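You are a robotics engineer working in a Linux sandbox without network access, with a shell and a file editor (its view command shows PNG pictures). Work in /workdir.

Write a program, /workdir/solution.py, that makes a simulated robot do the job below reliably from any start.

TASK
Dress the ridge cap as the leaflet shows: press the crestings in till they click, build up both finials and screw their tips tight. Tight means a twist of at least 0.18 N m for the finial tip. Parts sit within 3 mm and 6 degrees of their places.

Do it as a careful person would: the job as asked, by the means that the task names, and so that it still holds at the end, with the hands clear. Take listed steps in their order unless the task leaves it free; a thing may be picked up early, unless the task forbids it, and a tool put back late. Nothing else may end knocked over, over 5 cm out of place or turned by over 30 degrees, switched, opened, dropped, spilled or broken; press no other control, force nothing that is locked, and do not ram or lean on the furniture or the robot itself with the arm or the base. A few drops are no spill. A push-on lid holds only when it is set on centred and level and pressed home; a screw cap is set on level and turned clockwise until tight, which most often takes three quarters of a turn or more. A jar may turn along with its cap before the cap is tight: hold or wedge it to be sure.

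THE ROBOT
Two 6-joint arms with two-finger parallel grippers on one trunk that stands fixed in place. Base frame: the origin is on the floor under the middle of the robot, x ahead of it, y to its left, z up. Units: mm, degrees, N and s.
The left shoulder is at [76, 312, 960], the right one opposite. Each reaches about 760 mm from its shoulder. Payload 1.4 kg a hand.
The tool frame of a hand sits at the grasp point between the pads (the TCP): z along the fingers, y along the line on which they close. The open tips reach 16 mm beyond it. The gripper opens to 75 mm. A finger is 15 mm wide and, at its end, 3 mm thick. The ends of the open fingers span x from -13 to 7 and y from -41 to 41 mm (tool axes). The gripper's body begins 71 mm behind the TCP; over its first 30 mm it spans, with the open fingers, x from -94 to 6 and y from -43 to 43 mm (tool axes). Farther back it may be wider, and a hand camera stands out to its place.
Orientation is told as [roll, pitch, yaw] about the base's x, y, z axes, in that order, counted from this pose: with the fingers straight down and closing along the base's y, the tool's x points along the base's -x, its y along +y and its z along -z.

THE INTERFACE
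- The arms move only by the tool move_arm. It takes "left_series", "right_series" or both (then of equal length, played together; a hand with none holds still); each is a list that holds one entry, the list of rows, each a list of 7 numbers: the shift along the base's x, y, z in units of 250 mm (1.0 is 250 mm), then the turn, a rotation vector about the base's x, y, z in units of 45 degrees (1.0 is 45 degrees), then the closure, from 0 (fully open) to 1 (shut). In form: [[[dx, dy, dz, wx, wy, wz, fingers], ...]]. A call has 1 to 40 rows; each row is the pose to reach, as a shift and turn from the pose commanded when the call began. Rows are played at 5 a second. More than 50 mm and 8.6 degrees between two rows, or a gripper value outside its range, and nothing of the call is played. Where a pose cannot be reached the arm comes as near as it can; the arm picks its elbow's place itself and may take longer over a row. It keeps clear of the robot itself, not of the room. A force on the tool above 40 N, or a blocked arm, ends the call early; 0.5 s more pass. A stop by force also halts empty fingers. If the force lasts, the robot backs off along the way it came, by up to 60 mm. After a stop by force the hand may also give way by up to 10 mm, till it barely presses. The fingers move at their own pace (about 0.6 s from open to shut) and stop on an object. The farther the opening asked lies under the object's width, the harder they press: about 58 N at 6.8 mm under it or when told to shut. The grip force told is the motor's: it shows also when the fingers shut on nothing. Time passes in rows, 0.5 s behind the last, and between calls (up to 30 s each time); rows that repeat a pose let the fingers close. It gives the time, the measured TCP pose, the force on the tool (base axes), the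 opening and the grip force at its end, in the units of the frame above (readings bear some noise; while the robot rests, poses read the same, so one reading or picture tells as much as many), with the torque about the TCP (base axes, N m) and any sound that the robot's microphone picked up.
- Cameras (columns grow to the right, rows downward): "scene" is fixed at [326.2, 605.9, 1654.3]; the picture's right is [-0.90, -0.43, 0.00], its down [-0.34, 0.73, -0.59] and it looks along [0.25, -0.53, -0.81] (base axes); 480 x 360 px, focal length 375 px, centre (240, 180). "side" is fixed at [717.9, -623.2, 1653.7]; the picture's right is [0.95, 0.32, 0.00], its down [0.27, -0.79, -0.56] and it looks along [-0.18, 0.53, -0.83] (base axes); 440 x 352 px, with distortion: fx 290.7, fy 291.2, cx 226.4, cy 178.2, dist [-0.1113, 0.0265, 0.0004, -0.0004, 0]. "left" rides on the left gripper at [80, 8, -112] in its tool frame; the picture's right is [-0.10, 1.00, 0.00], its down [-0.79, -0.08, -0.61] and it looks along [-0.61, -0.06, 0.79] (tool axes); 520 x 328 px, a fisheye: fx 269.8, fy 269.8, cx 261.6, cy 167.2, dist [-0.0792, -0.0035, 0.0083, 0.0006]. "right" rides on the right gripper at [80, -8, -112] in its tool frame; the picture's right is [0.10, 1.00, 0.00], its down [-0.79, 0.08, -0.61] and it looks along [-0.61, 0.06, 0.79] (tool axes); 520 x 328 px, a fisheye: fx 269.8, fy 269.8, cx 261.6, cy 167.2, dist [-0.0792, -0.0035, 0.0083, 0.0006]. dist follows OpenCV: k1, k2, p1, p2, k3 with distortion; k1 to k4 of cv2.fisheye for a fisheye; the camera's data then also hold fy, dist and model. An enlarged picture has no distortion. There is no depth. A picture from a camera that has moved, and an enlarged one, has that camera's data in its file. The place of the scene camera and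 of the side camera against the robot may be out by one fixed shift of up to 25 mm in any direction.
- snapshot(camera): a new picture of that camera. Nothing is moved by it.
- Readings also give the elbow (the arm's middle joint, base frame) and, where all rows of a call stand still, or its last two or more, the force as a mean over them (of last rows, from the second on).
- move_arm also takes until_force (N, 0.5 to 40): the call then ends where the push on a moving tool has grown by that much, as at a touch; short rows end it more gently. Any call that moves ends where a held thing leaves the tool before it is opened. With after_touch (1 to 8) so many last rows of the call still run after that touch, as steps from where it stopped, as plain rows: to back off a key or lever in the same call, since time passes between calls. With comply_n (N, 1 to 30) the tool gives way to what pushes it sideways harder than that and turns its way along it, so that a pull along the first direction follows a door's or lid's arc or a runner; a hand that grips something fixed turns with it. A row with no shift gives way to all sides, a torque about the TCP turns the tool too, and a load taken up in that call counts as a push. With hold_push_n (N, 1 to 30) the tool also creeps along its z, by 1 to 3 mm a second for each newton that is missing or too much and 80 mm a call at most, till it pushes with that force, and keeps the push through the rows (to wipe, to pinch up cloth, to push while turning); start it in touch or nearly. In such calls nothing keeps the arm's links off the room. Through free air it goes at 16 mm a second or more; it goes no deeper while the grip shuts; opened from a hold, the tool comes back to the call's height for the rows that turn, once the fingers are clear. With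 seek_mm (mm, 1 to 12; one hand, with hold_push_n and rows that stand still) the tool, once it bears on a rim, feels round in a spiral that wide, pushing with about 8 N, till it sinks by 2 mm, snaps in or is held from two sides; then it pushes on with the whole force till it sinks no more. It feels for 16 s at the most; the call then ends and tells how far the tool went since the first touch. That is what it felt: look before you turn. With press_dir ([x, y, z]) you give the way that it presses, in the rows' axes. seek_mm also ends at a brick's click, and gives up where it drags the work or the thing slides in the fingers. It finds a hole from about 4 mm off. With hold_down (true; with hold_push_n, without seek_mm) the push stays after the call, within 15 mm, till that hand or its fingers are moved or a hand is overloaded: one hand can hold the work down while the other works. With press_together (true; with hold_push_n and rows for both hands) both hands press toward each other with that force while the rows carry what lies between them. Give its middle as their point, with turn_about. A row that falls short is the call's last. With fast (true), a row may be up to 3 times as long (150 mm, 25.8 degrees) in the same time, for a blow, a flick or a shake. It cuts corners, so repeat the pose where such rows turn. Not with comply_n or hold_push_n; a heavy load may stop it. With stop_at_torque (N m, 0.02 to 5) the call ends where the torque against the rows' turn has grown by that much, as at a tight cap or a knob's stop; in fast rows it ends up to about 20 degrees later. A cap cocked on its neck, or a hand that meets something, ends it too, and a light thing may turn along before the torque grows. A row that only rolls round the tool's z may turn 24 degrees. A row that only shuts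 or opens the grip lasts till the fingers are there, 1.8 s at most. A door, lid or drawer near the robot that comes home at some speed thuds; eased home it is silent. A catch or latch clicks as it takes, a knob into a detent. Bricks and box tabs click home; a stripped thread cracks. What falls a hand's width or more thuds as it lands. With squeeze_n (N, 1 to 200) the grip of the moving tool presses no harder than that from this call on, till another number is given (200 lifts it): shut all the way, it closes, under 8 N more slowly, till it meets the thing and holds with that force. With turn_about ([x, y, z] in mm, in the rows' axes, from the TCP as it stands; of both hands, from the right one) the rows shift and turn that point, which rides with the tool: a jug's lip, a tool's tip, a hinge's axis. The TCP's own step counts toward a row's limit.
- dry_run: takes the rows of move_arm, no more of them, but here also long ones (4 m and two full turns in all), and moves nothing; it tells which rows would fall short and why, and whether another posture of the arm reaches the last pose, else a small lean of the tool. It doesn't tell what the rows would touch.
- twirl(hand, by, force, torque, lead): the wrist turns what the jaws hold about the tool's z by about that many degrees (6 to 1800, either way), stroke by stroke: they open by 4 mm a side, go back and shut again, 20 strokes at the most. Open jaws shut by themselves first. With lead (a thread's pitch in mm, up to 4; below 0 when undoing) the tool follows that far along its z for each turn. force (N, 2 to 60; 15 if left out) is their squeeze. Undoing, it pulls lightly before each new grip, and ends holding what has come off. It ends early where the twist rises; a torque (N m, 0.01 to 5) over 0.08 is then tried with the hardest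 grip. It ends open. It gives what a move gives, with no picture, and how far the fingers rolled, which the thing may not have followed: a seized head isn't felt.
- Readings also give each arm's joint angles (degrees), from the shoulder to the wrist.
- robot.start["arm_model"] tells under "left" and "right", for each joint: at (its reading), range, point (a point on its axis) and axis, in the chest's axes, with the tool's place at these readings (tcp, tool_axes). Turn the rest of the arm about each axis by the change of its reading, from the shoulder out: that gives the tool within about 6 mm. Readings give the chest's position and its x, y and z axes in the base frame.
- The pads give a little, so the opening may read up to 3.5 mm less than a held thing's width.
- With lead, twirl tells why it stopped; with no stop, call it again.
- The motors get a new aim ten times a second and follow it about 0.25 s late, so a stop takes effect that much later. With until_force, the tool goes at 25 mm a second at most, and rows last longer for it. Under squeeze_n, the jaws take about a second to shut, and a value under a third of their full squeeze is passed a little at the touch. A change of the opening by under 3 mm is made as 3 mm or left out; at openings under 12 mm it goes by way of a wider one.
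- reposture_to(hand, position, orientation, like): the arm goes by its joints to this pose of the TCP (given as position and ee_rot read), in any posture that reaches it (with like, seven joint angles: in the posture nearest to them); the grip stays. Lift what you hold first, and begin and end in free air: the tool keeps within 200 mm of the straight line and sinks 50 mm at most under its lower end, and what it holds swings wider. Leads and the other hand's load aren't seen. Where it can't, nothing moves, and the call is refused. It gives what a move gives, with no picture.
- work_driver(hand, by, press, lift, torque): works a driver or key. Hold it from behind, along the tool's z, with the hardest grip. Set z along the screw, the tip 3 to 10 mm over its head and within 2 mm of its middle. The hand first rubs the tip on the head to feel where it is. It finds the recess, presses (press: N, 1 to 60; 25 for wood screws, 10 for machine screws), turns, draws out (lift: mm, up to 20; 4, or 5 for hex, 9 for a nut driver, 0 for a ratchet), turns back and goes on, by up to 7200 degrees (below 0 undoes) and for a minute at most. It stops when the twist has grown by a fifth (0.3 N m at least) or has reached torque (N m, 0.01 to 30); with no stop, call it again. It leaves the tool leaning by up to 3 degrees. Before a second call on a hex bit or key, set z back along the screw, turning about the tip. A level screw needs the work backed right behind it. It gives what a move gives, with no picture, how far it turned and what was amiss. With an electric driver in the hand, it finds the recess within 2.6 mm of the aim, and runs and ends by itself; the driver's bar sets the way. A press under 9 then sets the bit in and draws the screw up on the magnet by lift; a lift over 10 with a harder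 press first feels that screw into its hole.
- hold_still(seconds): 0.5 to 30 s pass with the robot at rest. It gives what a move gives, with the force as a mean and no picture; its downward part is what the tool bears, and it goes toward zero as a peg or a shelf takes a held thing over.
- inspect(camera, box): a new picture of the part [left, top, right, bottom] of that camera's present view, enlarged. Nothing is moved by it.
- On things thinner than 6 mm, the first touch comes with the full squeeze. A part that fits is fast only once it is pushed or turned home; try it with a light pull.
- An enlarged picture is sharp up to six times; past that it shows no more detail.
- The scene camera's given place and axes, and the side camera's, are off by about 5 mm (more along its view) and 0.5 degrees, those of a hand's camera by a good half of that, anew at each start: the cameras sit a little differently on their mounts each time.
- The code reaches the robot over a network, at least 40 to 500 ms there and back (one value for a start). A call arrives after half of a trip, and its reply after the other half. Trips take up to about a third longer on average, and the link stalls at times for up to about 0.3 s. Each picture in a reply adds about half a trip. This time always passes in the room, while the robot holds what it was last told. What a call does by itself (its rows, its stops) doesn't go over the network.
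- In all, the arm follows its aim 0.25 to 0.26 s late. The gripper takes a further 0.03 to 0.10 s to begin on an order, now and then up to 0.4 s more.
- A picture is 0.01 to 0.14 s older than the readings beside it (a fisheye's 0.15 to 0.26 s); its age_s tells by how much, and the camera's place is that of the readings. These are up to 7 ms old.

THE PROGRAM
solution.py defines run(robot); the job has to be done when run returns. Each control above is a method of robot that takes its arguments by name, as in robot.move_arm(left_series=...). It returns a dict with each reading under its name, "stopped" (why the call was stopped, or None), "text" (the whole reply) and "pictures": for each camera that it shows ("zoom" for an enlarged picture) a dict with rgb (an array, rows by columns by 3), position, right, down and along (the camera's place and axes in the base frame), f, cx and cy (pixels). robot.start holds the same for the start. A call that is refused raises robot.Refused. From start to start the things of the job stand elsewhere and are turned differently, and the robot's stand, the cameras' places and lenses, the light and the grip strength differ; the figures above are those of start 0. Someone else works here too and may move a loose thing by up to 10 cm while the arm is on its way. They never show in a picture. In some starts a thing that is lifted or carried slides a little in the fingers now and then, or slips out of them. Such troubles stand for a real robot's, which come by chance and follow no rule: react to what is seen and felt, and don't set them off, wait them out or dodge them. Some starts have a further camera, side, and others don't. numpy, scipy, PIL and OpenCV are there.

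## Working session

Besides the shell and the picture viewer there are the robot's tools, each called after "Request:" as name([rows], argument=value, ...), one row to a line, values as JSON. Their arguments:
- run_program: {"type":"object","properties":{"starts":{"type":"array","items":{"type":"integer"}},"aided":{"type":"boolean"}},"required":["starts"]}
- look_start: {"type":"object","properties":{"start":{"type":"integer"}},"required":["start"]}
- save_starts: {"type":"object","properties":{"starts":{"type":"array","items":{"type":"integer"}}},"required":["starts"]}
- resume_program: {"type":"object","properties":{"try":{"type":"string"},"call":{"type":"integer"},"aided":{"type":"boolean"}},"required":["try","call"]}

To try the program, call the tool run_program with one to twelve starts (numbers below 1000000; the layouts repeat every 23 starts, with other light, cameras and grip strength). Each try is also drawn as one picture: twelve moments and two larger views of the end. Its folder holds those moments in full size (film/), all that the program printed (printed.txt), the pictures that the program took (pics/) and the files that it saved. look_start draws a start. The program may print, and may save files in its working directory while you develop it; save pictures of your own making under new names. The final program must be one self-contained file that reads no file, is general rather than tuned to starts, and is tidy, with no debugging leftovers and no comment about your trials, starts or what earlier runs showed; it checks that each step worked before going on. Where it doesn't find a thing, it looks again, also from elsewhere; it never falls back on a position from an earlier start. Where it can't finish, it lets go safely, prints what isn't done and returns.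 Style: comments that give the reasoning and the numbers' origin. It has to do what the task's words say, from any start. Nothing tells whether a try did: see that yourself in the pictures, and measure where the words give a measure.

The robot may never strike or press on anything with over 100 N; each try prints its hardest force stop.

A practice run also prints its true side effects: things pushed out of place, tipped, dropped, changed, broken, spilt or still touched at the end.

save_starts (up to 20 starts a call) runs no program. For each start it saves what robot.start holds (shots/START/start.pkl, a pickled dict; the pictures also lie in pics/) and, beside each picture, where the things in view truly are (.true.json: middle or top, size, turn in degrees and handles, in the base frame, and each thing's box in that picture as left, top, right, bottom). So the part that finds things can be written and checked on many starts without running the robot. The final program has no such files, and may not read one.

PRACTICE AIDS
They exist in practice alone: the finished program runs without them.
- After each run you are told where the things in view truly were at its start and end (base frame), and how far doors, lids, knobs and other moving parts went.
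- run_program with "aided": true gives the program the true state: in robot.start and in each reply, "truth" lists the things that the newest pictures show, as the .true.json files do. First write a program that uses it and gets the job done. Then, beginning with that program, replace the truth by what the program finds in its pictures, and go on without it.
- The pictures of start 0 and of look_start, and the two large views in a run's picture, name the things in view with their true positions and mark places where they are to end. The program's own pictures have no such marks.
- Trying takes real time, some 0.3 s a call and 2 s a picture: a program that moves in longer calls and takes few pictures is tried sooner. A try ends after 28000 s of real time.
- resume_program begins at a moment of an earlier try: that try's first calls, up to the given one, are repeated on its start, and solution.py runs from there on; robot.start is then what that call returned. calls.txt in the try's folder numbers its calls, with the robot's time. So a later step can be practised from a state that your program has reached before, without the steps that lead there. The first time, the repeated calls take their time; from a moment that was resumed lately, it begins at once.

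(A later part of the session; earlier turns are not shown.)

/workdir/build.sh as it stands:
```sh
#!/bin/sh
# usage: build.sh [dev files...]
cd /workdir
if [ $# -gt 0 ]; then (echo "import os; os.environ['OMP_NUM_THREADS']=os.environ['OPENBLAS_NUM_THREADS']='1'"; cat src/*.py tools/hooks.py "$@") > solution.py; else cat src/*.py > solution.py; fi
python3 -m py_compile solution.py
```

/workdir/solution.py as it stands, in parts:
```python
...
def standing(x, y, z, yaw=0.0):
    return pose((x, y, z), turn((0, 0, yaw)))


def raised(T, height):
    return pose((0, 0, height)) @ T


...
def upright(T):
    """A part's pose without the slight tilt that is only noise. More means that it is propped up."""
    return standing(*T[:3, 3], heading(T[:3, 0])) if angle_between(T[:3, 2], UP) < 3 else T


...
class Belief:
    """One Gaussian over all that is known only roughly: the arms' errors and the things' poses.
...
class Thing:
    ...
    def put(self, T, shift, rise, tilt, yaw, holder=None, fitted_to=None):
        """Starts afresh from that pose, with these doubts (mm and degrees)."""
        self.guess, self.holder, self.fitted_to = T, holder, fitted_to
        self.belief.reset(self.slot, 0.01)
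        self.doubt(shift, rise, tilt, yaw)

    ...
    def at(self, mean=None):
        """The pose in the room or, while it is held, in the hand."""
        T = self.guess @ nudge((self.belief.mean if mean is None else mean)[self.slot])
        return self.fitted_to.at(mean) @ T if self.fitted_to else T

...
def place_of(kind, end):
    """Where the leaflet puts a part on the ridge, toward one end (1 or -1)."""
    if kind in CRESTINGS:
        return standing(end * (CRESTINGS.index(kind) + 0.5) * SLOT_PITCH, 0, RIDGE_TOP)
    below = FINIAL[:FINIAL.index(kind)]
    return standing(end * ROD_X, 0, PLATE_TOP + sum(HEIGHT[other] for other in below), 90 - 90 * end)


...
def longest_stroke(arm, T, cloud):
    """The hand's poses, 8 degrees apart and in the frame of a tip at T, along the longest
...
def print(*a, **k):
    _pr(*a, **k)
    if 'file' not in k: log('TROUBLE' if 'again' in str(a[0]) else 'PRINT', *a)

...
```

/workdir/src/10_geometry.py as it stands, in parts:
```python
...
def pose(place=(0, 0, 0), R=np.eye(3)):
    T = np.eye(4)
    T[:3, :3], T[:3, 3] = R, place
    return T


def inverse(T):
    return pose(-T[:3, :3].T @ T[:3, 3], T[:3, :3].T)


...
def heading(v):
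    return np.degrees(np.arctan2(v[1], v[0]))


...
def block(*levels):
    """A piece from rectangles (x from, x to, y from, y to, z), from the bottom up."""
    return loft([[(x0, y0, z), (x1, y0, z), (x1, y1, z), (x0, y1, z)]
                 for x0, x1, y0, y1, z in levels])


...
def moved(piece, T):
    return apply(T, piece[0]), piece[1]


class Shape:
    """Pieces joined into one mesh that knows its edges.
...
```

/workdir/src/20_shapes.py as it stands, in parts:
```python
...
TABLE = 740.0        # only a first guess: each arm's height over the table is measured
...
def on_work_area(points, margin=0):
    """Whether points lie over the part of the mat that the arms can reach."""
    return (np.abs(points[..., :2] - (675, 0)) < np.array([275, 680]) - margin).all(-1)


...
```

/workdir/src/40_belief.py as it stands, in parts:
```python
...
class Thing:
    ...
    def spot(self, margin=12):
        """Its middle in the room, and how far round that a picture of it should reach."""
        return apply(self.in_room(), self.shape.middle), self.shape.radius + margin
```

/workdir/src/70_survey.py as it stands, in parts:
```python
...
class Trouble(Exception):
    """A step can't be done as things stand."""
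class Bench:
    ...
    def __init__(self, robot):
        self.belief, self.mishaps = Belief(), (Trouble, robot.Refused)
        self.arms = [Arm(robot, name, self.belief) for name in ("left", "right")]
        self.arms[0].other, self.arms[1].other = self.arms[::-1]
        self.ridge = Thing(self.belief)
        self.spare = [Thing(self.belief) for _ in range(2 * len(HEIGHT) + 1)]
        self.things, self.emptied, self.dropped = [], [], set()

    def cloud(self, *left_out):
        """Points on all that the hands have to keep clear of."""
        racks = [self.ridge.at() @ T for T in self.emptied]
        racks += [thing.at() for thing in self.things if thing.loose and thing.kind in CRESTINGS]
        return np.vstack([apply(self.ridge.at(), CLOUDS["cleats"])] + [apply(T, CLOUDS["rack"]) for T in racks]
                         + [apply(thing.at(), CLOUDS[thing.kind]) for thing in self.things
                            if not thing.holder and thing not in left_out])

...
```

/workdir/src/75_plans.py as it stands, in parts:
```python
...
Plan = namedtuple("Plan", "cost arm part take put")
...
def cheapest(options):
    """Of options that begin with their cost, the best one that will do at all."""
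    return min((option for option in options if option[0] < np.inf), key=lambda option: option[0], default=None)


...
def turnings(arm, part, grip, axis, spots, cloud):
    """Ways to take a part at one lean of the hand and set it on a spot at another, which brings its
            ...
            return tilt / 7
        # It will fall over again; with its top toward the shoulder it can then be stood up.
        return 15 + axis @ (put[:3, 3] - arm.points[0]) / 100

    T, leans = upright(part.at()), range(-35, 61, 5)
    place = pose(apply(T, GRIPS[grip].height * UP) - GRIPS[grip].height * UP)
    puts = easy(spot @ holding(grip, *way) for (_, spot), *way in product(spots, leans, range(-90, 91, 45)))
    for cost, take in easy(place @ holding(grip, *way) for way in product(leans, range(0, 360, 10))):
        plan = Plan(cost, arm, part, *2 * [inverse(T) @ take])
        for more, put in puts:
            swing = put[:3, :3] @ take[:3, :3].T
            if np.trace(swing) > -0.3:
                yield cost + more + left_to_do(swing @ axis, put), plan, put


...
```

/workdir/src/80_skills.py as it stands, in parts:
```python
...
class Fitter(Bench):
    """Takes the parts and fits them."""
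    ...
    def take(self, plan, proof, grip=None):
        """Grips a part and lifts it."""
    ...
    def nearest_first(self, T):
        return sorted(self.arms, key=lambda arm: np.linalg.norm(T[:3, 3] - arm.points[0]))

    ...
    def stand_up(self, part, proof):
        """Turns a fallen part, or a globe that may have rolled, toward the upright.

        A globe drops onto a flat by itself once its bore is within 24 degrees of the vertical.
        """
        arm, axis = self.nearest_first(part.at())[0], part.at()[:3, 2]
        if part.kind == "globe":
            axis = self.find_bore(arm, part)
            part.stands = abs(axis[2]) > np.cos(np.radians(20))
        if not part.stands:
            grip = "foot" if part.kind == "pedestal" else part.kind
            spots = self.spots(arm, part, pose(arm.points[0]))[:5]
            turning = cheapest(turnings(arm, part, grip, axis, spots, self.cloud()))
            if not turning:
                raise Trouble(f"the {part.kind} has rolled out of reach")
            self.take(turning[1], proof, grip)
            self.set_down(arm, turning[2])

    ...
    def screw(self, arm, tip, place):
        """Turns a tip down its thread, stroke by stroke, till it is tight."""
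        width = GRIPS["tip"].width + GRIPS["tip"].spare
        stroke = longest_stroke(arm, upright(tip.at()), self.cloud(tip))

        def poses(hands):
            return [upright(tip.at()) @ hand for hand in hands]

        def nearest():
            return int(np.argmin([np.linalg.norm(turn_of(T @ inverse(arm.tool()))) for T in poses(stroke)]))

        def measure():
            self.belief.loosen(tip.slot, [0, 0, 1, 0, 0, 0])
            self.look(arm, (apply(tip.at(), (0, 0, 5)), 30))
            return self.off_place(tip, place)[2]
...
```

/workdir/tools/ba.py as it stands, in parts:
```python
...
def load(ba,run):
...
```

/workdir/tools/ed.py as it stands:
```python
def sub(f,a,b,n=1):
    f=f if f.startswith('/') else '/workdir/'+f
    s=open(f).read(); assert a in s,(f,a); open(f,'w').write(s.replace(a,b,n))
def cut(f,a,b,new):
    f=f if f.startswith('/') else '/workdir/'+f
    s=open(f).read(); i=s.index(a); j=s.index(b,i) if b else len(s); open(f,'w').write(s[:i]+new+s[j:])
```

```bash
cd /workdir; sed -n 140,175p src/60_eyes.py; sed -n 205,215p src/60_eyes.py; grep -n "_lk\b" -B2 -A12 tools/hooks.py | cut -c1-220 | head -40; grep -n "'refine'\|\.refine\|'accept'\|\.accept" -A8 tools/hooks.py | cut -c1-240 | head -30
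```

```text
                                                     round(reach * grain / 0.55))
                sigma = grain * max(1, reach / 2)
                weight = np.clip((strength - 0.5) / 3, 0, 1) / (1 + (offset / sigma) ** 2) ** 2
                # Neighbouring points share their errors, so a long outline counts for few of them.
                weight *= min(0.5, 30 / len(offset)) / sigma ** 2
                J = (pixel_rates(view, outline) * outline.normals[..., None]).sum(1)
                H += rates.T @ (J.T * weight @ J) @ rates
                pull += rates.T @ (J.T @ (weight * offset))
                worth = np.where(outline.rim, 1, 0.4)
                hits[target] += worth @ ((np.abs(offset) < 2 * grain) & (strength > 1))
                self.seen[target] += worth.sum()
            cov = np.linalg.inv(H)
            mean = mean + cov @ pull
        self.quality = {target: hits[target] / max(self.seen[target], 1) for target in targets}
        return mean, (cov + cov.T) / 2

    def shake(self, views, thing, rounds=50):
        """Refines from many starts round the best fit so far, and returns the best one. Edges that
        run side by side can hold a single fit some degrees off."""
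        random = np.random.default_rng(0)
        best, start = -1, self.belief.mean
        for _ in range(rounds):
            result = self.refine(views, [thing], start)
            if self.quality[thing] > best:
                best, (mean, cov) = self.quality[thing], result
            rates = self.layout(mean)[0][thing][2]
            jolt = np.linalg.solve(np.linalg.cholesky(rates @ cov @ rates.T).T, random.normal(size=6))
            start = mean + cov @ rates.T @ jolt * 4 * 10 ** random.uniform()
        return mean

    def accept(self, views, targets, mean, reaches=(6, 4, 3, 2)):
        """Refines and believes. self.proof keeps each target's best quality in any picture."""
        self.belief.mean, self.belief.cov = self.refine(views, targets, mean, reaches)
        for target in targets:
            self.proof[target] = max(self.proof.get(target, 0), self.quality[target])

        free &= self.wide.shows(points)
        screened = hidden(points[::2, ::2].reshape(-1, 3), self.layout(self.belief.mean)[1].values())
        screened = screened.reshape(free[::2, ::2].shape).astype(np.uint8)
        free &= cv2.resize(cv2.dilate(screened, np.ones((5, 5))), self.wide.size) == 0
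        rgb = cv2.GaussianBlur(self.wide.rgb, (0, 0), 0.7).astype(float)
        # Most of the work area is bare mat. The parts are about twice or half as bright.
        mat = np.median(rgb[free], 0) if free.any() else np.full(3, 128)
        white = rgb.min(2) > 1.42 * mat.min()
        return white, rgb.max(2) < 0.62 * mat.max(), free
164-def _b(self, robot): _bi(self, robot); DEV['b'] = self; watch(robot.start.get('truth') or [])
165-Bench.__init__ = _b
166:_lk = Bench.look
167-def _l(self, arm, *spots):
168:    H = arm.held and arm.held.at(); r = _lk(self, arm, *spots); DEV['proof'] = r.proof
169-    import sys; f = sys._getframe(1)
170-    if f.f_code.co_name == 'sight': log('  sight', f.f_locals['part'].kind, '%.2f' % r.proof[f.f_locals['part']])
171-    if arm.held:
172-        E = inverse(H) @ arm.held.at()
173-        if np.linalg.norm(E[:3, 3]) > 1.5 or np.linalg.norm(turn_of(E)) > 2.5 or r.proof[arm.held] < .4: log('INHAND', arm.held.kind, E[:3, 3], turn_of(E), 'q %.2f' % r.proof[arm.held], 'w', arm.width, tru(arm.held))
174-    if f.f_code.co_name == 'measure': log('  tip h %.1f' % self.off_place(f.f_locals['tip'], f.f_locals['place'])[2], 'ridge', self.ridge.at()[:3, 3], tru(f.f_locals['tip']))
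175-    return r
176-Bench.look = _l
177-trace(Fitter, 'tighten', lambda b, r, arm, arc: log('TIGHTEN', r, arm.twist, len(arc)))
178-trace(Fitter, 'screw', lambda b, r, arm, tip, place: log('SCREWED h %.1f' % (inverse(b.ridge.at() @ place) @ tip.at())[2, 3], tru(tip)))
179-def fitted(b, kind, end): return any(t.kind == kind and t.fitted_to and np.sign(t.guess[0, 3]) == end for t in b.things)
180-def go_on(b, kinds=CRESTINGS + FINIAL):
34:_acc = Look.accept
35-def _a(self, views, targets, mean, *a, **k):
36-    arm = self.arm
37-    rec = dict(arm=arm.name, q=arm.q, way=arm.way, width=arm.width, mean0=self.belief.mean.copy(), mean1=mean.copy(), views=[(v.n, v.pic) for v in views],
38-               things=[(t.kind, t.slot, t.guess if not t.fitted_to else t.fitted_to.at() @ t.guess, t.holder and t.holder.name, t in targets) for t in self.things], told_mount=arm.told_mount, sig0=np.sqrt(np.diag(self.belief.cov)))
39-    before = arm.tool(); r = _acc(self, views, targets, mean, *a, **k); after = arm.tool()
40-    rec.update(mean=self.belief.mean.copy(), tool=after, quality={nm(t): self.quality[t] for t in targets}); DEV['looks'].append(rec)
41-    log('  fit', arm.name[0], [v.n for v in views], 'd', after[:3, 3] - before[:3, 3], turn_of(after @ inverse(before)),
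42-        ' '.join('%s:%.2f/%d' % (nm(t), self.quality[t], self.seen[t]) for t in targets if self.seen[t]))
--
45:Look.accept = _a
46-def truth_of(t, truth=None):
47-    T = t.at() if t.holder is None else t.holder.tool() @ t.at(); best = None
48-    for d in truth or DEV['truth']:
49-        if t.kind in d['name'].replace('cresting', ''):
50-            lo, hi = t.shape.corners.min(0), t.shape.corners.max(0)
51-            if t.kind in CRESTINGS: lo[2] = -TENON
52-            e = apply(T, (lo + hi) / 2) - d['centre']
53-            if best is None or np.linalg.norm(e) < np.linalg.norm(best[0]): best = e, d
```

```bash
cd /workdir; cp -r src /tmp/src_bak9; PYTHONPATH=tools python3 - <<'EOF'
from ed import *
sub('src/60_eyes.py', """        self.quality = {target: hits[target] / max(self.seen[target], 1) for target in targets}
""", """        self.quality.update({target: hits[target] / max(self.seen[target], 1) for target in targets})
""")
sub('src/80_skills.py', """            spots = self.spots(arm, part, pose(arm.points[0]))[:5]
            turning = cheapest(turnings(arm, part, grip, axis, spots, self.cloud()))
""", """            # It may roll on as it is let go, so it is kept well away from the table's edge.
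            spots = [spot for spot in self.spots(arm, part, pose(arm.points[0]))
                     if on_work_area(spot[1][:3, 3], 90)]
            turning = cheapest(turnings(arm, part, grip, axis, spots[:5], self.cloud()))
""")
sub('src/75_plans.py', """        plan = Plan(cost, arm, part, *2 * [inverse(T) @ take])
""", """        plan = Plan(cost, arm, part, *2 * [inverse(T) @ take])
        if part.kind != "globe":      # jaws that close on a slant to its axis tend to squeeze it out
            cost += 3 * abs(np.sin(2 * np.radians(heading(take[:3, 1]) - heading(axis))))
""")
EOF
awk 'length>120{print FILENAME": "FNR": "length}' src/*.py; cat src/50_arm.py
```

```text
src/20_shapes.py: 91: 121

# ---------------------------------------------------------------- an arm

JOINTS = [0, 1, 3, 4, 5, 6]      # the third of the seven readings belongs to no joint
OPEN = 75.0

# Measured on the arms: how many degrees the aim must lead a joint before friction lets it move,
# and how many N m each further degree puts on it.
FRICTION_LEAD = np.array([0.42, 1.6, 0.95, 1.1, 0.8, 0.8])
STIFFNESS = np.array([1.35, 1.35, 1.35, 0.18, 0.18, 0.18])
# How far a joint's reading may be off, in degrees: the hand is said to lie 2 to 6 degrees off.
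OFFSET = np.array([1, 1, 1, 2.5, 2.5, 2.5])
# What is left of a joint's error, in degrees, once its offset, sag and play are accounted for.
WANDER = np.array([0.12, 0.12, 0.15, 0.2, 0.2, 0.2])
# How far a joint may come to rest off its goal, and how far it turns to take up its play.
JITTER = np.array([0.1, 0.25, 0.3, 0.35, 0.16, 0.14])
BACKLASH = 0.3
SWAY = np.full(3, 0.5)           # the same for the trunk, in mm


class Arm:
    """Moves one arm by its joints, against their friction, and knows where the hand truly is.

    Joint angles are always those that the motors read. Poses are true ones in the room.
    """

    def __init__(self, robot, name, belief):
        self.robot, self.name, self.belief = robot, name, belief
        self.side = 1 if name == "left" else -1
        start = robot.start
        model = start["arm_model"][name]
        chest = pose(start["chest position"], np.transpose(start["chest axes"]))
        self.zero = np.array(model["at"])[JOINTS]
        self.limits = np.array(model["range"])[JOINTS].T
        self.points = apply(chest, model["point"])[JOINTS]
        self.axes = unit(np.array(model["axis"])[JOINTS] @ chest[:3, :3].T)
        tool_axes = Rotation.from_matrix(np.transpose(model["tool_axes"])).as_matrix()
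        self.zero_pose = chest @ pose(model["tcp"], tool_axes)

        self.offset = belief.add(OFFSET)
        # Degrees per N m of weight, and degrees by which a link trails its motor.
        self.sag = belief.add([0.01, 0.1, 0.1, 0.3, 0.3, 0.01], [0, 0, 0, 0.4, 0.3, 0])
        self.play = belief.add([0.04, 0.03, 0.03, 0.06, 0.08, 0.08], [-0.1, 0, 0, -0.08, -0.15, -0.13])
        self.wander = belief.add(WANDER)
        self.base = belief.add([2, 2, 6])                               # mm
        self.sway = belief.add(SWAY)
        self.mount = belief.add([3, 3, 3, 0.3, 0.3, 0.3])               # the camera on the hand

        self.q, self.way, self.sounds = self.zero, np.zeros(6), ""
        self.note(start)
        self.told_mount = inverse(self.told_pose(start)) @ View(start["pictures"][name]).told_pose
        self.aim, self.aim_known, self.other = self.q, False, None
        self.lead, self.droop = FRICTION_LEAD, np.zeros(6)
        self.closure, self.unseen = 0.0, np.zeros(6)
        self.held, self.gripped, self.taken_at = None, OPEN, None

    # ------------------------------------------------------------ kinematics

    def chain(self, q):
        """The tool's pose, and each joint's point and axis, of a faultless arm."""
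        R, t = np.eye(3), np.zeros(3)
        points, axes = np.empty((6, 3)), np.empty((6, 3))
        for j in range(6):
            points[j], axes[j] = R @ self.points[j] + t, R @ self.axes[j]
            R = R @ turn(self.axes[j] * (q[j] - self.zero[j]))
            t = points[j] - R @ self.points[j]
        return pose(t, R) @ self.zero_pose, points, axes

    def rates(self, q):
        """The tool's pose, and its shift (mm) and turn (degrees) per degree of each joint."""
        T, points, axes = self.chain(q)
        return T, np.vstack([np.radians(np.cross(axes, T[:3, 3] - points)).T, axes.T])

    def solve(self, goal, q):
        """The faultless arm's angles for a pose, from q on, and by how many mm they miss it."""
        weight = np.array([1, 1, 1, 3, 3, 3])      # a degree counts as 3 mm
        for _ in range(40):
            T, J = self.rates(q)
            miss = weight * np.r_[goal[:3, 3] - T[:3, 3], turn_of(goal @ inverse(T))]
            if np.linalg.norm(miss) < 0.02:
                break
            J = J * weight[:, None]
            step = np.linalg.solve(J.T @ J + 0.003 * np.eye(6), J.T @ miss)
            q, before = np.clip(q + step * min(1, 20 / np.abs(step).max()), *self.limits), q
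            if np.abs(q - before).max() < 0.001:
                break
        return q, np.linalg.norm(miss)

    def weight_torques(self, q):
        """Roughly what the arm's own weight puts on each joint, in N m."""
        T, points, axes = self.chain(q)
        places, newtons = np.vstack([points[2:], apply(T, (-40, 0, -90))]), [12, 9, 4, 4, 7]
        return np.array([sum(w * np.cross(p - points[j], -UP) @ axes[j] for w, p in
                             list(zip(newtons, places))[max(j - 1, 0):]) for j in range(6)]) / 1000

    def errors(self, torques, mean):
        return (mean[self.offset] + mean[self.sag] * torques + mean[self.play] * self.way
                + mean[self.wander])

    def true_chain(self, q, mean, torques=None):
        torques = self.weight_torques(q) if torques is None else torques
        T, points, axes = self.chain(q + self.errors(torques, mean))
        shift = mean[self.base] + mean[self.sway]
        return pose(shift) @ T, points + shift, axes

    def tool(self, q=None):
        """Where the hand truly is, or would be at these readings."""
        return self.true_chain(self.q if q is None else q, self.belief.mean)[0]

    def joints_for(self, goal, near=None):
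        """The readings at which the hand truly has that pose, and how far they miss it."""
        mean = self.belief.mean
        true, miss = self.solve(pose(-mean[self.base] - mean[self.sway]) @ goal,
                                self.q if near is None else near)
        return true - self.errors(self.weight_torques(true - mean[self.offset]), mean), miss

    def beyond_reach(self, T):
        """A quick test that spares solving for most of the poses that are too far away."""
        wrist = self.points[5] + self.axes[5] * (self.axes[5] @ (self.points[4] - self.points[5]))
        links = np.linalg.norm(np.diff([*self.points[1:4], wrist], axis=0), axis=1).sum()
        return np.linalg.norm(apply(T @ inverse(self.zero_pose), wrist) - self.points[1]) > links + 20

    def room_in_joints(self, q):
        """Degrees to the nearest joint limit."""
        return min((q - self.limits[0]).min(), (self.limits[1] - q).min())

    # ------------------------------------------------------------ readings

    def told_pose(self, reply):
        R = Rotation.from_euler("xyz", reply[self.name + "_ee_rot"], degrees=True).as_matrix()
        return pose(reply[self.name + "_position"], R @ hand_axes(0, 0))

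    def note(self, reply):
        self.reply = reply
        self.width = reply[self.name + "_grip_width"]
        self.twist = reply[self.name + "_ft_torque"][2]
        self.sounds += reply.get("heard", "")
        self.note_pose(self.told_pose(reply), np.array(reply[self.name + "_joint angles"])[JOINTS])

    def holding(self):
        """Whether the shut fingers still have their part between them, and not just its rod."""
        return self.width > self.gripped / 3

    def note_pose(self, told, near):
        # The pose is told in finer steps than the angles are, so they are taken from it.
        self.q = self.solve(told, near)[0]

    # ------------------------------------------------------------ moving

    def send(self, aims, closures, **options):
        """Plays joint aims, with rows put in where a step is longer than a row may be."""
        if not self.aim_known:
            self.sync()
        aims = np.clip(aims, self.limits[0] + 0.5, self.limits[1] - 0.5)
        poses, grips = [self.chain(self.aim)[0]], [self.closure]
        stride = 3 if options.get("fast") else 1
        for aim, closure in zip(aims, closures):
            A, B = poses[-1], self.chain(aim)[0]
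            n = 1 + int(max(np.linalg.norm(B[:3, 3] - A[:3, 3]) / 48,
                            np.linalg.norm(turn_of(B @ inverse(A))) / 8.3) / stride)
            poses += [between(A, B, k / n) for k in range(1, n + 1)]
            grips += [closure] * n
        before = self.q
        for first in range(0, len(poses) - 1, 40):
            A = poses[first]
            rows = [[*(B[:3, 3] - A[:3, 3]) / 250, *turn_of(B @ inverse(A)) / 45, grip]
                    for B, grip in list(zip(poses, grips))[first + 1:first + 41]]
            reply = self.robot.move_arm(**{self.name + "_series": [np.array(rows).tolist()]}, **options)
            self.note(reply)
            done = not reply["stopped"] and not any("out of reach" in key for key in reply)
            if not done:
                break
        self.aim, self.closure = aims[-1], closures[-1]
        self.unseen += np.abs(self.q - before)
        if not done:
            # The robot then aims both arms at poses that it measured at some untold moment.
            self.aim, self.aim_known, self.other.aim_known = self.q, False, False
        return done

    def sync(self):
        """Makes the robot's aim known: rows only ever tell it how to change."""
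        self.aim = self.q
        try:
            self.note(self.robot.reposture_to(
                hand=self.name, position=list(self.reply[self.name + "_position"]),
                orientation=list(self.reply[self.name + "_ee_rot"]),
                like=list(self.reply[self.name + "_joint angles"])))
            self.aim_known = True
        except self.robot.Refused:
            pass      # as at the very edge of its reach; the next move tries again

    def follow(self, path, width=None, free=True, push=None, **options):
        """Takes the joints through a list of angles, each aim led on by what friction holds back.

        A joint that is to stand still gets no lead, so its friction holds it. With push the aims
        are set off by what the joints need to put that force on the tool. In free air the leads
        are learnt from where the joints come to rest.
        """
        before = at = self.q
        aims, way = [], np.zeros(6)
        for q in path:
            moves = np.abs(q - at) > 0.04
            way, at = np.where(moves, np.sign(q - at), way), np.where(moves, q, at)
            aims.append(q + self.droop + way * self.lead)
            if push is not None:
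                aims[-1] = aims[-1] + self.yield_under(push, q)
        closure = self.closure if width is None else 1 - np.clip(width / OPEN, 0, 1)
        done = self.send(aims + aims[-1:], [closure] * (len(aims) + 1), **options)
        for step in np.diff([before, *(path if len(path) > 1 else [self.q])], axis=0):
            self.way = np.clip(self.way + 2 * step / BACKLASH, -1, 1)
        if done and free:
            short = np.clip(way * (path[-1] - self.q), -1, 1)
            # A joint that didn't move at all may need much more than it fell short by.
            short += 0.2 * FRICTION_LEAD * (way != 0) * (np.abs(self.q - before) < 0.06)
            self.droop = np.clip(self.droop + 0.2 * way * short, -FRICTION_LEAD, FRICTION_LEAD)
            self.lead = np.clip(self.lead + 0.3 * short, 0.6 * FRICTION_LEAD, 1.6 * FRICTION_LEAD)
        return done

    def rest(self):
        """Takes the lead off the aims, so that the joints stop creeping, and waits a little:
        a picture shows the room as it was a quarter of a second before."""
        if not self.aim_known or np.abs(self.aim - self.q - self.droop).max() > 0.3:
            self.send([self.q + self.droop] * 2, [self.closure] * 2)

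    def off_by(self, goal, point, tolerance):
        """How a point of the hand misses its place at the goal, in shares of the tolerances
        (three shifts, three turns), and how each joint changes that."""
        T = self.tool()
        J = self.rates(self.q)[1]
        J[:3] += np.radians(np.cross(J[3:].T, T[:3, :3] @ point)).T
        miss = np.r_[apply(goal, point) - apply(T, point), turn_of(goal @ inverse(T))]
        return miss / tolerance, J / np.reshape(tolerance, (6, 1))

    def settle(self, goal, point, tolerance, tries=10):
        """Nudges the joints till the readings put a point of the hand at its place.

        Every joint that is moved comes to rest a little off, so only those are moved that gain
        more than that. Returns the largest miss, as a share of its tolerance.
        """
        least = np.inf
        for _ in range(tries):
            miss, J = self.off_by(goal, point, tolerance)
            # A miss that grows that much means that the hand bears on something.
            if not 1 < np.abs(miss).max() < least + 8:
                break
            least = min(least, np.abs(miss).max())
            choices = []
            for joints in (list(c) for n in range(1, 7) for c in combinations(range(6), n)):
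                step, A = np.zeros(6), J[:, joints]
                step[joints] = np.linalg.solve(A.T @ A + 0.05 * np.eye(len(joints)), A.T @ miss)
                risk = 0.2 * np.square(A * JITTER[joints]).sum() + 0.05 * step @ step
                choices.append((np.square(miss - J @ step).sum() + risk, step))
            self.follow([self.q + min(choices, key=lambda choice: choice[0])[1]])
        return np.abs(self.off_by(goal, point, tolerance)[0]).max()

    def yield_under(self, force, q):
        """By how many degrees the joints' aims must lie ahead for the tool to put out that force."""
        return np.degrees(self.rates(q)[1][:3].T @ force) / 1000 / STIFFNESS

    def line(self, goals, step=25.0):
        """Joint angles along straight lines through the poses, at about step mm a row."""
        path, A = [self.q], self.tool()
        for B in goals:
            length = max(np.linalg.norm(B[:3, 3] - A[:3, 3]), 5 * np.linalg.norm(turn_of(B @ inverse(A))))
            n = 1 + int(length / step)
            for k in range(1, n + 1):
                path.append(self.joints_for(between(A, B, k / n), path[-1])[0])
            A = B
        return path[1:]

    def go(self, *goals, step=25.0, **options):
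        return self.follow(self.line(goals, step), **options)

    def grip(self, width, **options):
        """Sets the fingers and waits for them, with the arm's aim as it is."""
        self.send([self.aim] * 2, [1 - np.clip(width / OPEN, 0, 1)] * 2, **options)
```

```bash
cd /workdir; cat /tmp/t12.py | head -30; cat src/40_belief.py
```

```text
import sys, pickle, os; sys.path.insert(0,'/workdir'); os.chdir('/tmp')
from solution import *
import solution as S
class R: pass
r=R(); r.start=pickle.load(open('/workdir/runs/057_start124/start.pkl','rb')); r.Refused=Exception
b=resume(r,'057_start124','trouble704') if os.path.exists('/workdir/runs/057_start124/ck_trouble704.pkl') else None
arm=b.arms[1]; p=arm.held; arm.held=None
for kind in ('pedestal','tip'):
  for x,y in ((476,-464),(560,-560),(640,-500)):
    for yaw in (0,45,90,135,180):
        p.kind=kind; Rm=turn((0,0,yaw))@turn((0,LYING[kind],0)); p.holder=None
        p.put(pose((x,y,TABLE-(p.shape.corners@Rm[2]).min()),Rm),1,1,1,1)
        S.log=lambda *a: sys.stdout.write(' '.join(map(str,a))+'\n')
        sys.stdout.write('%s %s %s: '%(kind,(x,y),yaw))
        if not turnings(arm,p,'foot' if kind=='pedestal' else kind,p.at()[:3,2],b.spots(arm,p,pose(arm.points[0]))[:5],b.cloud()): sys.stdout.write('none\n')

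# ---------------------------------------------------------------- what is believed

class Belief:
    """One Gaussian over all that is known only roughly: the arms' errors and the things' poses.

    Every picture ties the arm that took it to the things in it, so each sharpens the other.
    """

    def __init__(self):
        self.mean, self.cov = np.zeros(0), np.zeros((0, 0))

    def add(self, sigma, mean=0.0):
        slot = np.arange(len(sigma)) + len(self.mean)
        self.mean, self.cov = np.pad(self.mean, (0, len(slot))), np.pad(self.cov, (0, len(slot)))
        self.reset(slot, sigma, mean)
        return slot

    def reset(self, slot, sigma, mean=0.0):
        self.mean[slot] = mean
        self.cov[slot], self.cov[:, slot] = 0, 0
        self.loosen(slot, sigma)

    def loosen(self, slot, sigma):
        self.cov[slot, slot] += np.square(sigma)

    def fade(self, slot, sigma, kept):
        """Lets errors that wander within sigma keep only that share of their value."""
        self.mean[slot] *= kept
        self.cov[slot] *= np.reshape(kept, (-1, 1))
        self.cov[:, slot] *= kept
        self.loosen(slot, sigma * np.sqrt(1 - np.square(kept)))


class Thing:
    """A part or the ridge. Its pose is kept in the room's frame, or in that of the hand that holds
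    it, or in that of the ridge once it is fitted to it."""

    def __init__(self, belief):
        self.belief, self.slot = belief, belief.add(np.ones(6))
        self.kind, self.guess, self.holder, self.fitted_to = None, np.eye(4), None, None
        self.credit = 0.0        # the share of its outline that was last proved; 1 once it is fitted
        self.stands = False      # whether it is known to stand upright

    @property
    def shape(self):
        return (LIFTED if self.holder else SHAPES)[self.kind]

    @property
    def loose(self):
        return not self.holder and not self.fitted_to and self.kind != "ridge"

    def put(self, T, shift, rise, tilt, yaw, holder=None, fitted_to=None):
        """Starts afresh from that pose, with these doubts (mm and degrees)."""
        self.guess, self.holder, self.fitted_to = T, holder, fitted_to
        self.belief.reset(self.slot, 0.01)
        self.doubt(shift, rise, tilt, yaw)

    def doubt(self, shift, rise, tilt, yaw):
        """Adds doubts, by the room's axes unless it is held. A round part's spin never shows."""
        R = np.eye(3) if self.holder else self.guess[:3, :3]
        rates = np.kron(np.eye(2), R.T) * (shift, shift, rise, tilt, tilt, yaw)
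        rates[5] *= self.kind not in FINIAL[1:]
        self.belief.cov[np.ix_(self.slot, self.slot)] += rates @ rates.T

    def may_slide(self, shift, swing):
        """Allows for a slide between the pads and a swing about them; the jaws prevent the rest."""
        rates = twist_rates(inverse(self.guess) @ pose(PAD))
        rates *= (shift, 0.1 * shift, shift, 0.3 * swing, swing, 0.3 * swing)
        self.belief.cov[np.ix_(self.slot, self.slot)] += rates @ rates.T

    def at(self, mean=None):
        """The pose in the room or, while it is held, in the hand."""
        T = self.guess @ nudge((self.belief.mean if mean is None else mean)[self.slot])
        return self.fitted_to.at(mean) @ T if self.fitted_to else T

    def in_room(self):
        return self.holder.tool() @ self.at() if self.holder else self.at()

    def spot(self, margin=12):
        """Its middle in the room, and how far round that a picture of it should reach."""
        return apply(self.in_room(), self.shape.middle), self.shape.radius + margin
```

```bash
cd /workdir; sed -n 86,93p src/20_shapes.py; PYTHONPATH=tools python3 - <<'EOF'
from ed import *
sub('src/70_survey.py', """        self.belief, self.mishaps = Belief(), (Trouble, robot.Refused)
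""", """        self.belief, self.mishaps = Belief(), (Trouble, robot.Refused, np.linalg.LinAlgError)
""")
sub('src/80_skills.py', """        stroke = longest_stroke(arm, upright(tip.at()), self.cloud(tip))
""", """        stroke = longest_stroke(arm, upright(tip.at()), self.cloud(tip))
        if len(stroke) < 3:
            raise Trouble("the hand has no room to turn the tip")
""")
EOF
./build.sh tools/x1.py; cat > /tmp/t13.py <<'EOF'
import sys, pickle, os, glob; sys.path.insert(0,'/workdir'); os.chdir('/tmp')
from solution import *
import solution as S
class R: pass
r=R(); r.start=pickle.load(open('/workdir/runs/057_start124/start.pkl','rb')); r.Refused=Exception
for d in sorted(glob.glob('/workdir/runs/057_start*')):
    s=pickle.load(open(d+'/start.pkl','rb'))
    print([ (t['centre'][:2],t['yaw']) for t in s['truth'] if 'ridge' in t['name']], end=' ')
print()
b=Fitter(r); b.ridge.kind='ridge'; b.things=[b.ridge]
for x,y,yaw in ((620,0,90),(670,-50,90),(700,-90,80),(700,50,100),(730,0,90),(730,-80,100),(750,0,90)):
    b.ridge.put(standing(x,y,TABLE,yaw),1,1,1,1); out=[]
    for end in (1,-1):
        T=b.ridge.at()@place_of('tip',end); arm=b.nearest_first(T)[0]
        out.append(len(longest_stroke(arm,raised(T,7),b.cloud())))
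    print(x,y,yaw,out)
EOF
python3 /tmp/t13.py 2>&1 | tail -12
```

```text
                (3.4, 79)])])
SHAPES = {kind: Shape(pieces, tone=-1 if kind == "washer" else 1) for kind, pieces in PIECES.items()}
SHAPES["ridge"] = Shape(ridge_pieces(), tone=[0, 1, 0, 0] + 6 * [-1])
# The four bars on the table between which the ridge lies.
CLEATS = Shape([moved(block(*[(-length, length, near, near + 15, z) for z in (0, top)]), standing(0, 0, 0, yaw))
                for length, near, top, first in ((90, 55.6, 12, 0), (35, 232.5, 7, 90)) for yaw in (first, first + 180)])

# In the hand a cresting also shows its tenon, and the fingers' shade can make any part look dark.
[] [] [] [] [] [] [] [] [] [] [] [] 
Traceback (most recent call last):
  File "/tmp/t13.py", line 9, in <module>
    print()
    ~~~~~^^
  File "/workdir/solution.py", line 2261, in print
    if 'file' not in k: log('TROUBLE' if 'again' in str(a[0]) else 'PRINT', *a)
                                                        ~^^^
IndexError: tuple index out of range
```

```bash
cd /workdir; PYTHONPATH=tools python3 - <<'EOF'
from ed import *
sub('src/20_shapes.py', """CLEATS = Shape([moved(block(*[(-length, length, near, near + 15, z) for z in (0, top)]), standing(0, 0, 0, yaw))
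                for length, near, top, first in ((90, 55.6, 12, 0), (35, 232.5, 7, 90)) for yaw in (first, first + 180)])
""", """CLEATS = Shape([moved(block(*[(-length, length, near, near + 15, z) for z in (0, top)]), standing(0, 0, 0, yaw))
                for length, near, top, first in ((90, 55.6, 12, 0), (35, 232.5, 7, 90))
                for yaw in (first, first + 180)])
""")
EOF
./build.sh tools/x1.py; sed -i 's/^print()$//; s/^from solution import \*/from solution import *\nfrom builtins import print/; /^for d in sorted/,+2d' /tmp/t13.py; python3 /tmp/t13.py 2>&1 | tail -12; for d in runs/057_start*; do grep -m1 -o "ridge \[[^]]*\]" $d/log.txt; done | tr '\n' ' '; grep -h "TIGHTEN" runs/057_start*/log.txt | awk '{print $4,$5,$6}' | tr '\n' ';'
```

```text
620 0 90 [16, 16]
670 -50 90 [14, 14]
700 -90 80 [8, 14]
700 50 100 [14, 8]
730 0 90 [10, 10]
730 -80 100 [10, 8]
750 0 90 [8, 8]
ridge [661.1  -36.86 740.33] ridge [659.87 -57.92 740.07] ridge [668.96 -56.06 740.3 ] ridge [659.31 -52.15 740.15] ridge [668.09 -63.51 740.23] ridge [664.18 -45.22 740.25] ridge [657.74 -52.15 740.51] ridge [653.75 -58.71 740.49] ridge [671.35 -52.01 740.52] ridge [654.57 -57.63 740.24] ridge [671.26 -54.05 740.43] True 0.5 10;False 0.1 1;True 0.62 13;False 0.38 2;True 0.66 14;True 0.64 2;True 0.56 11;True 0.55 10;True 0.52 14;True 0.57 2;False -0.43 1;True 0.62 14;True 0.55 14;True 0.54 13;True 0.51 3;False -0.06 1;True 0.56 14;True 0.57 6;False 0.01 1;True 0.5 14;False 0.18 2;True 0.47 16;True 0.68 9;False -0.38 1;True 0.69 12;True 0.52 12;True 0.62 9;False 0.05 1;True 0.52 12;False -0.18 1;True 0.5 13;
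```

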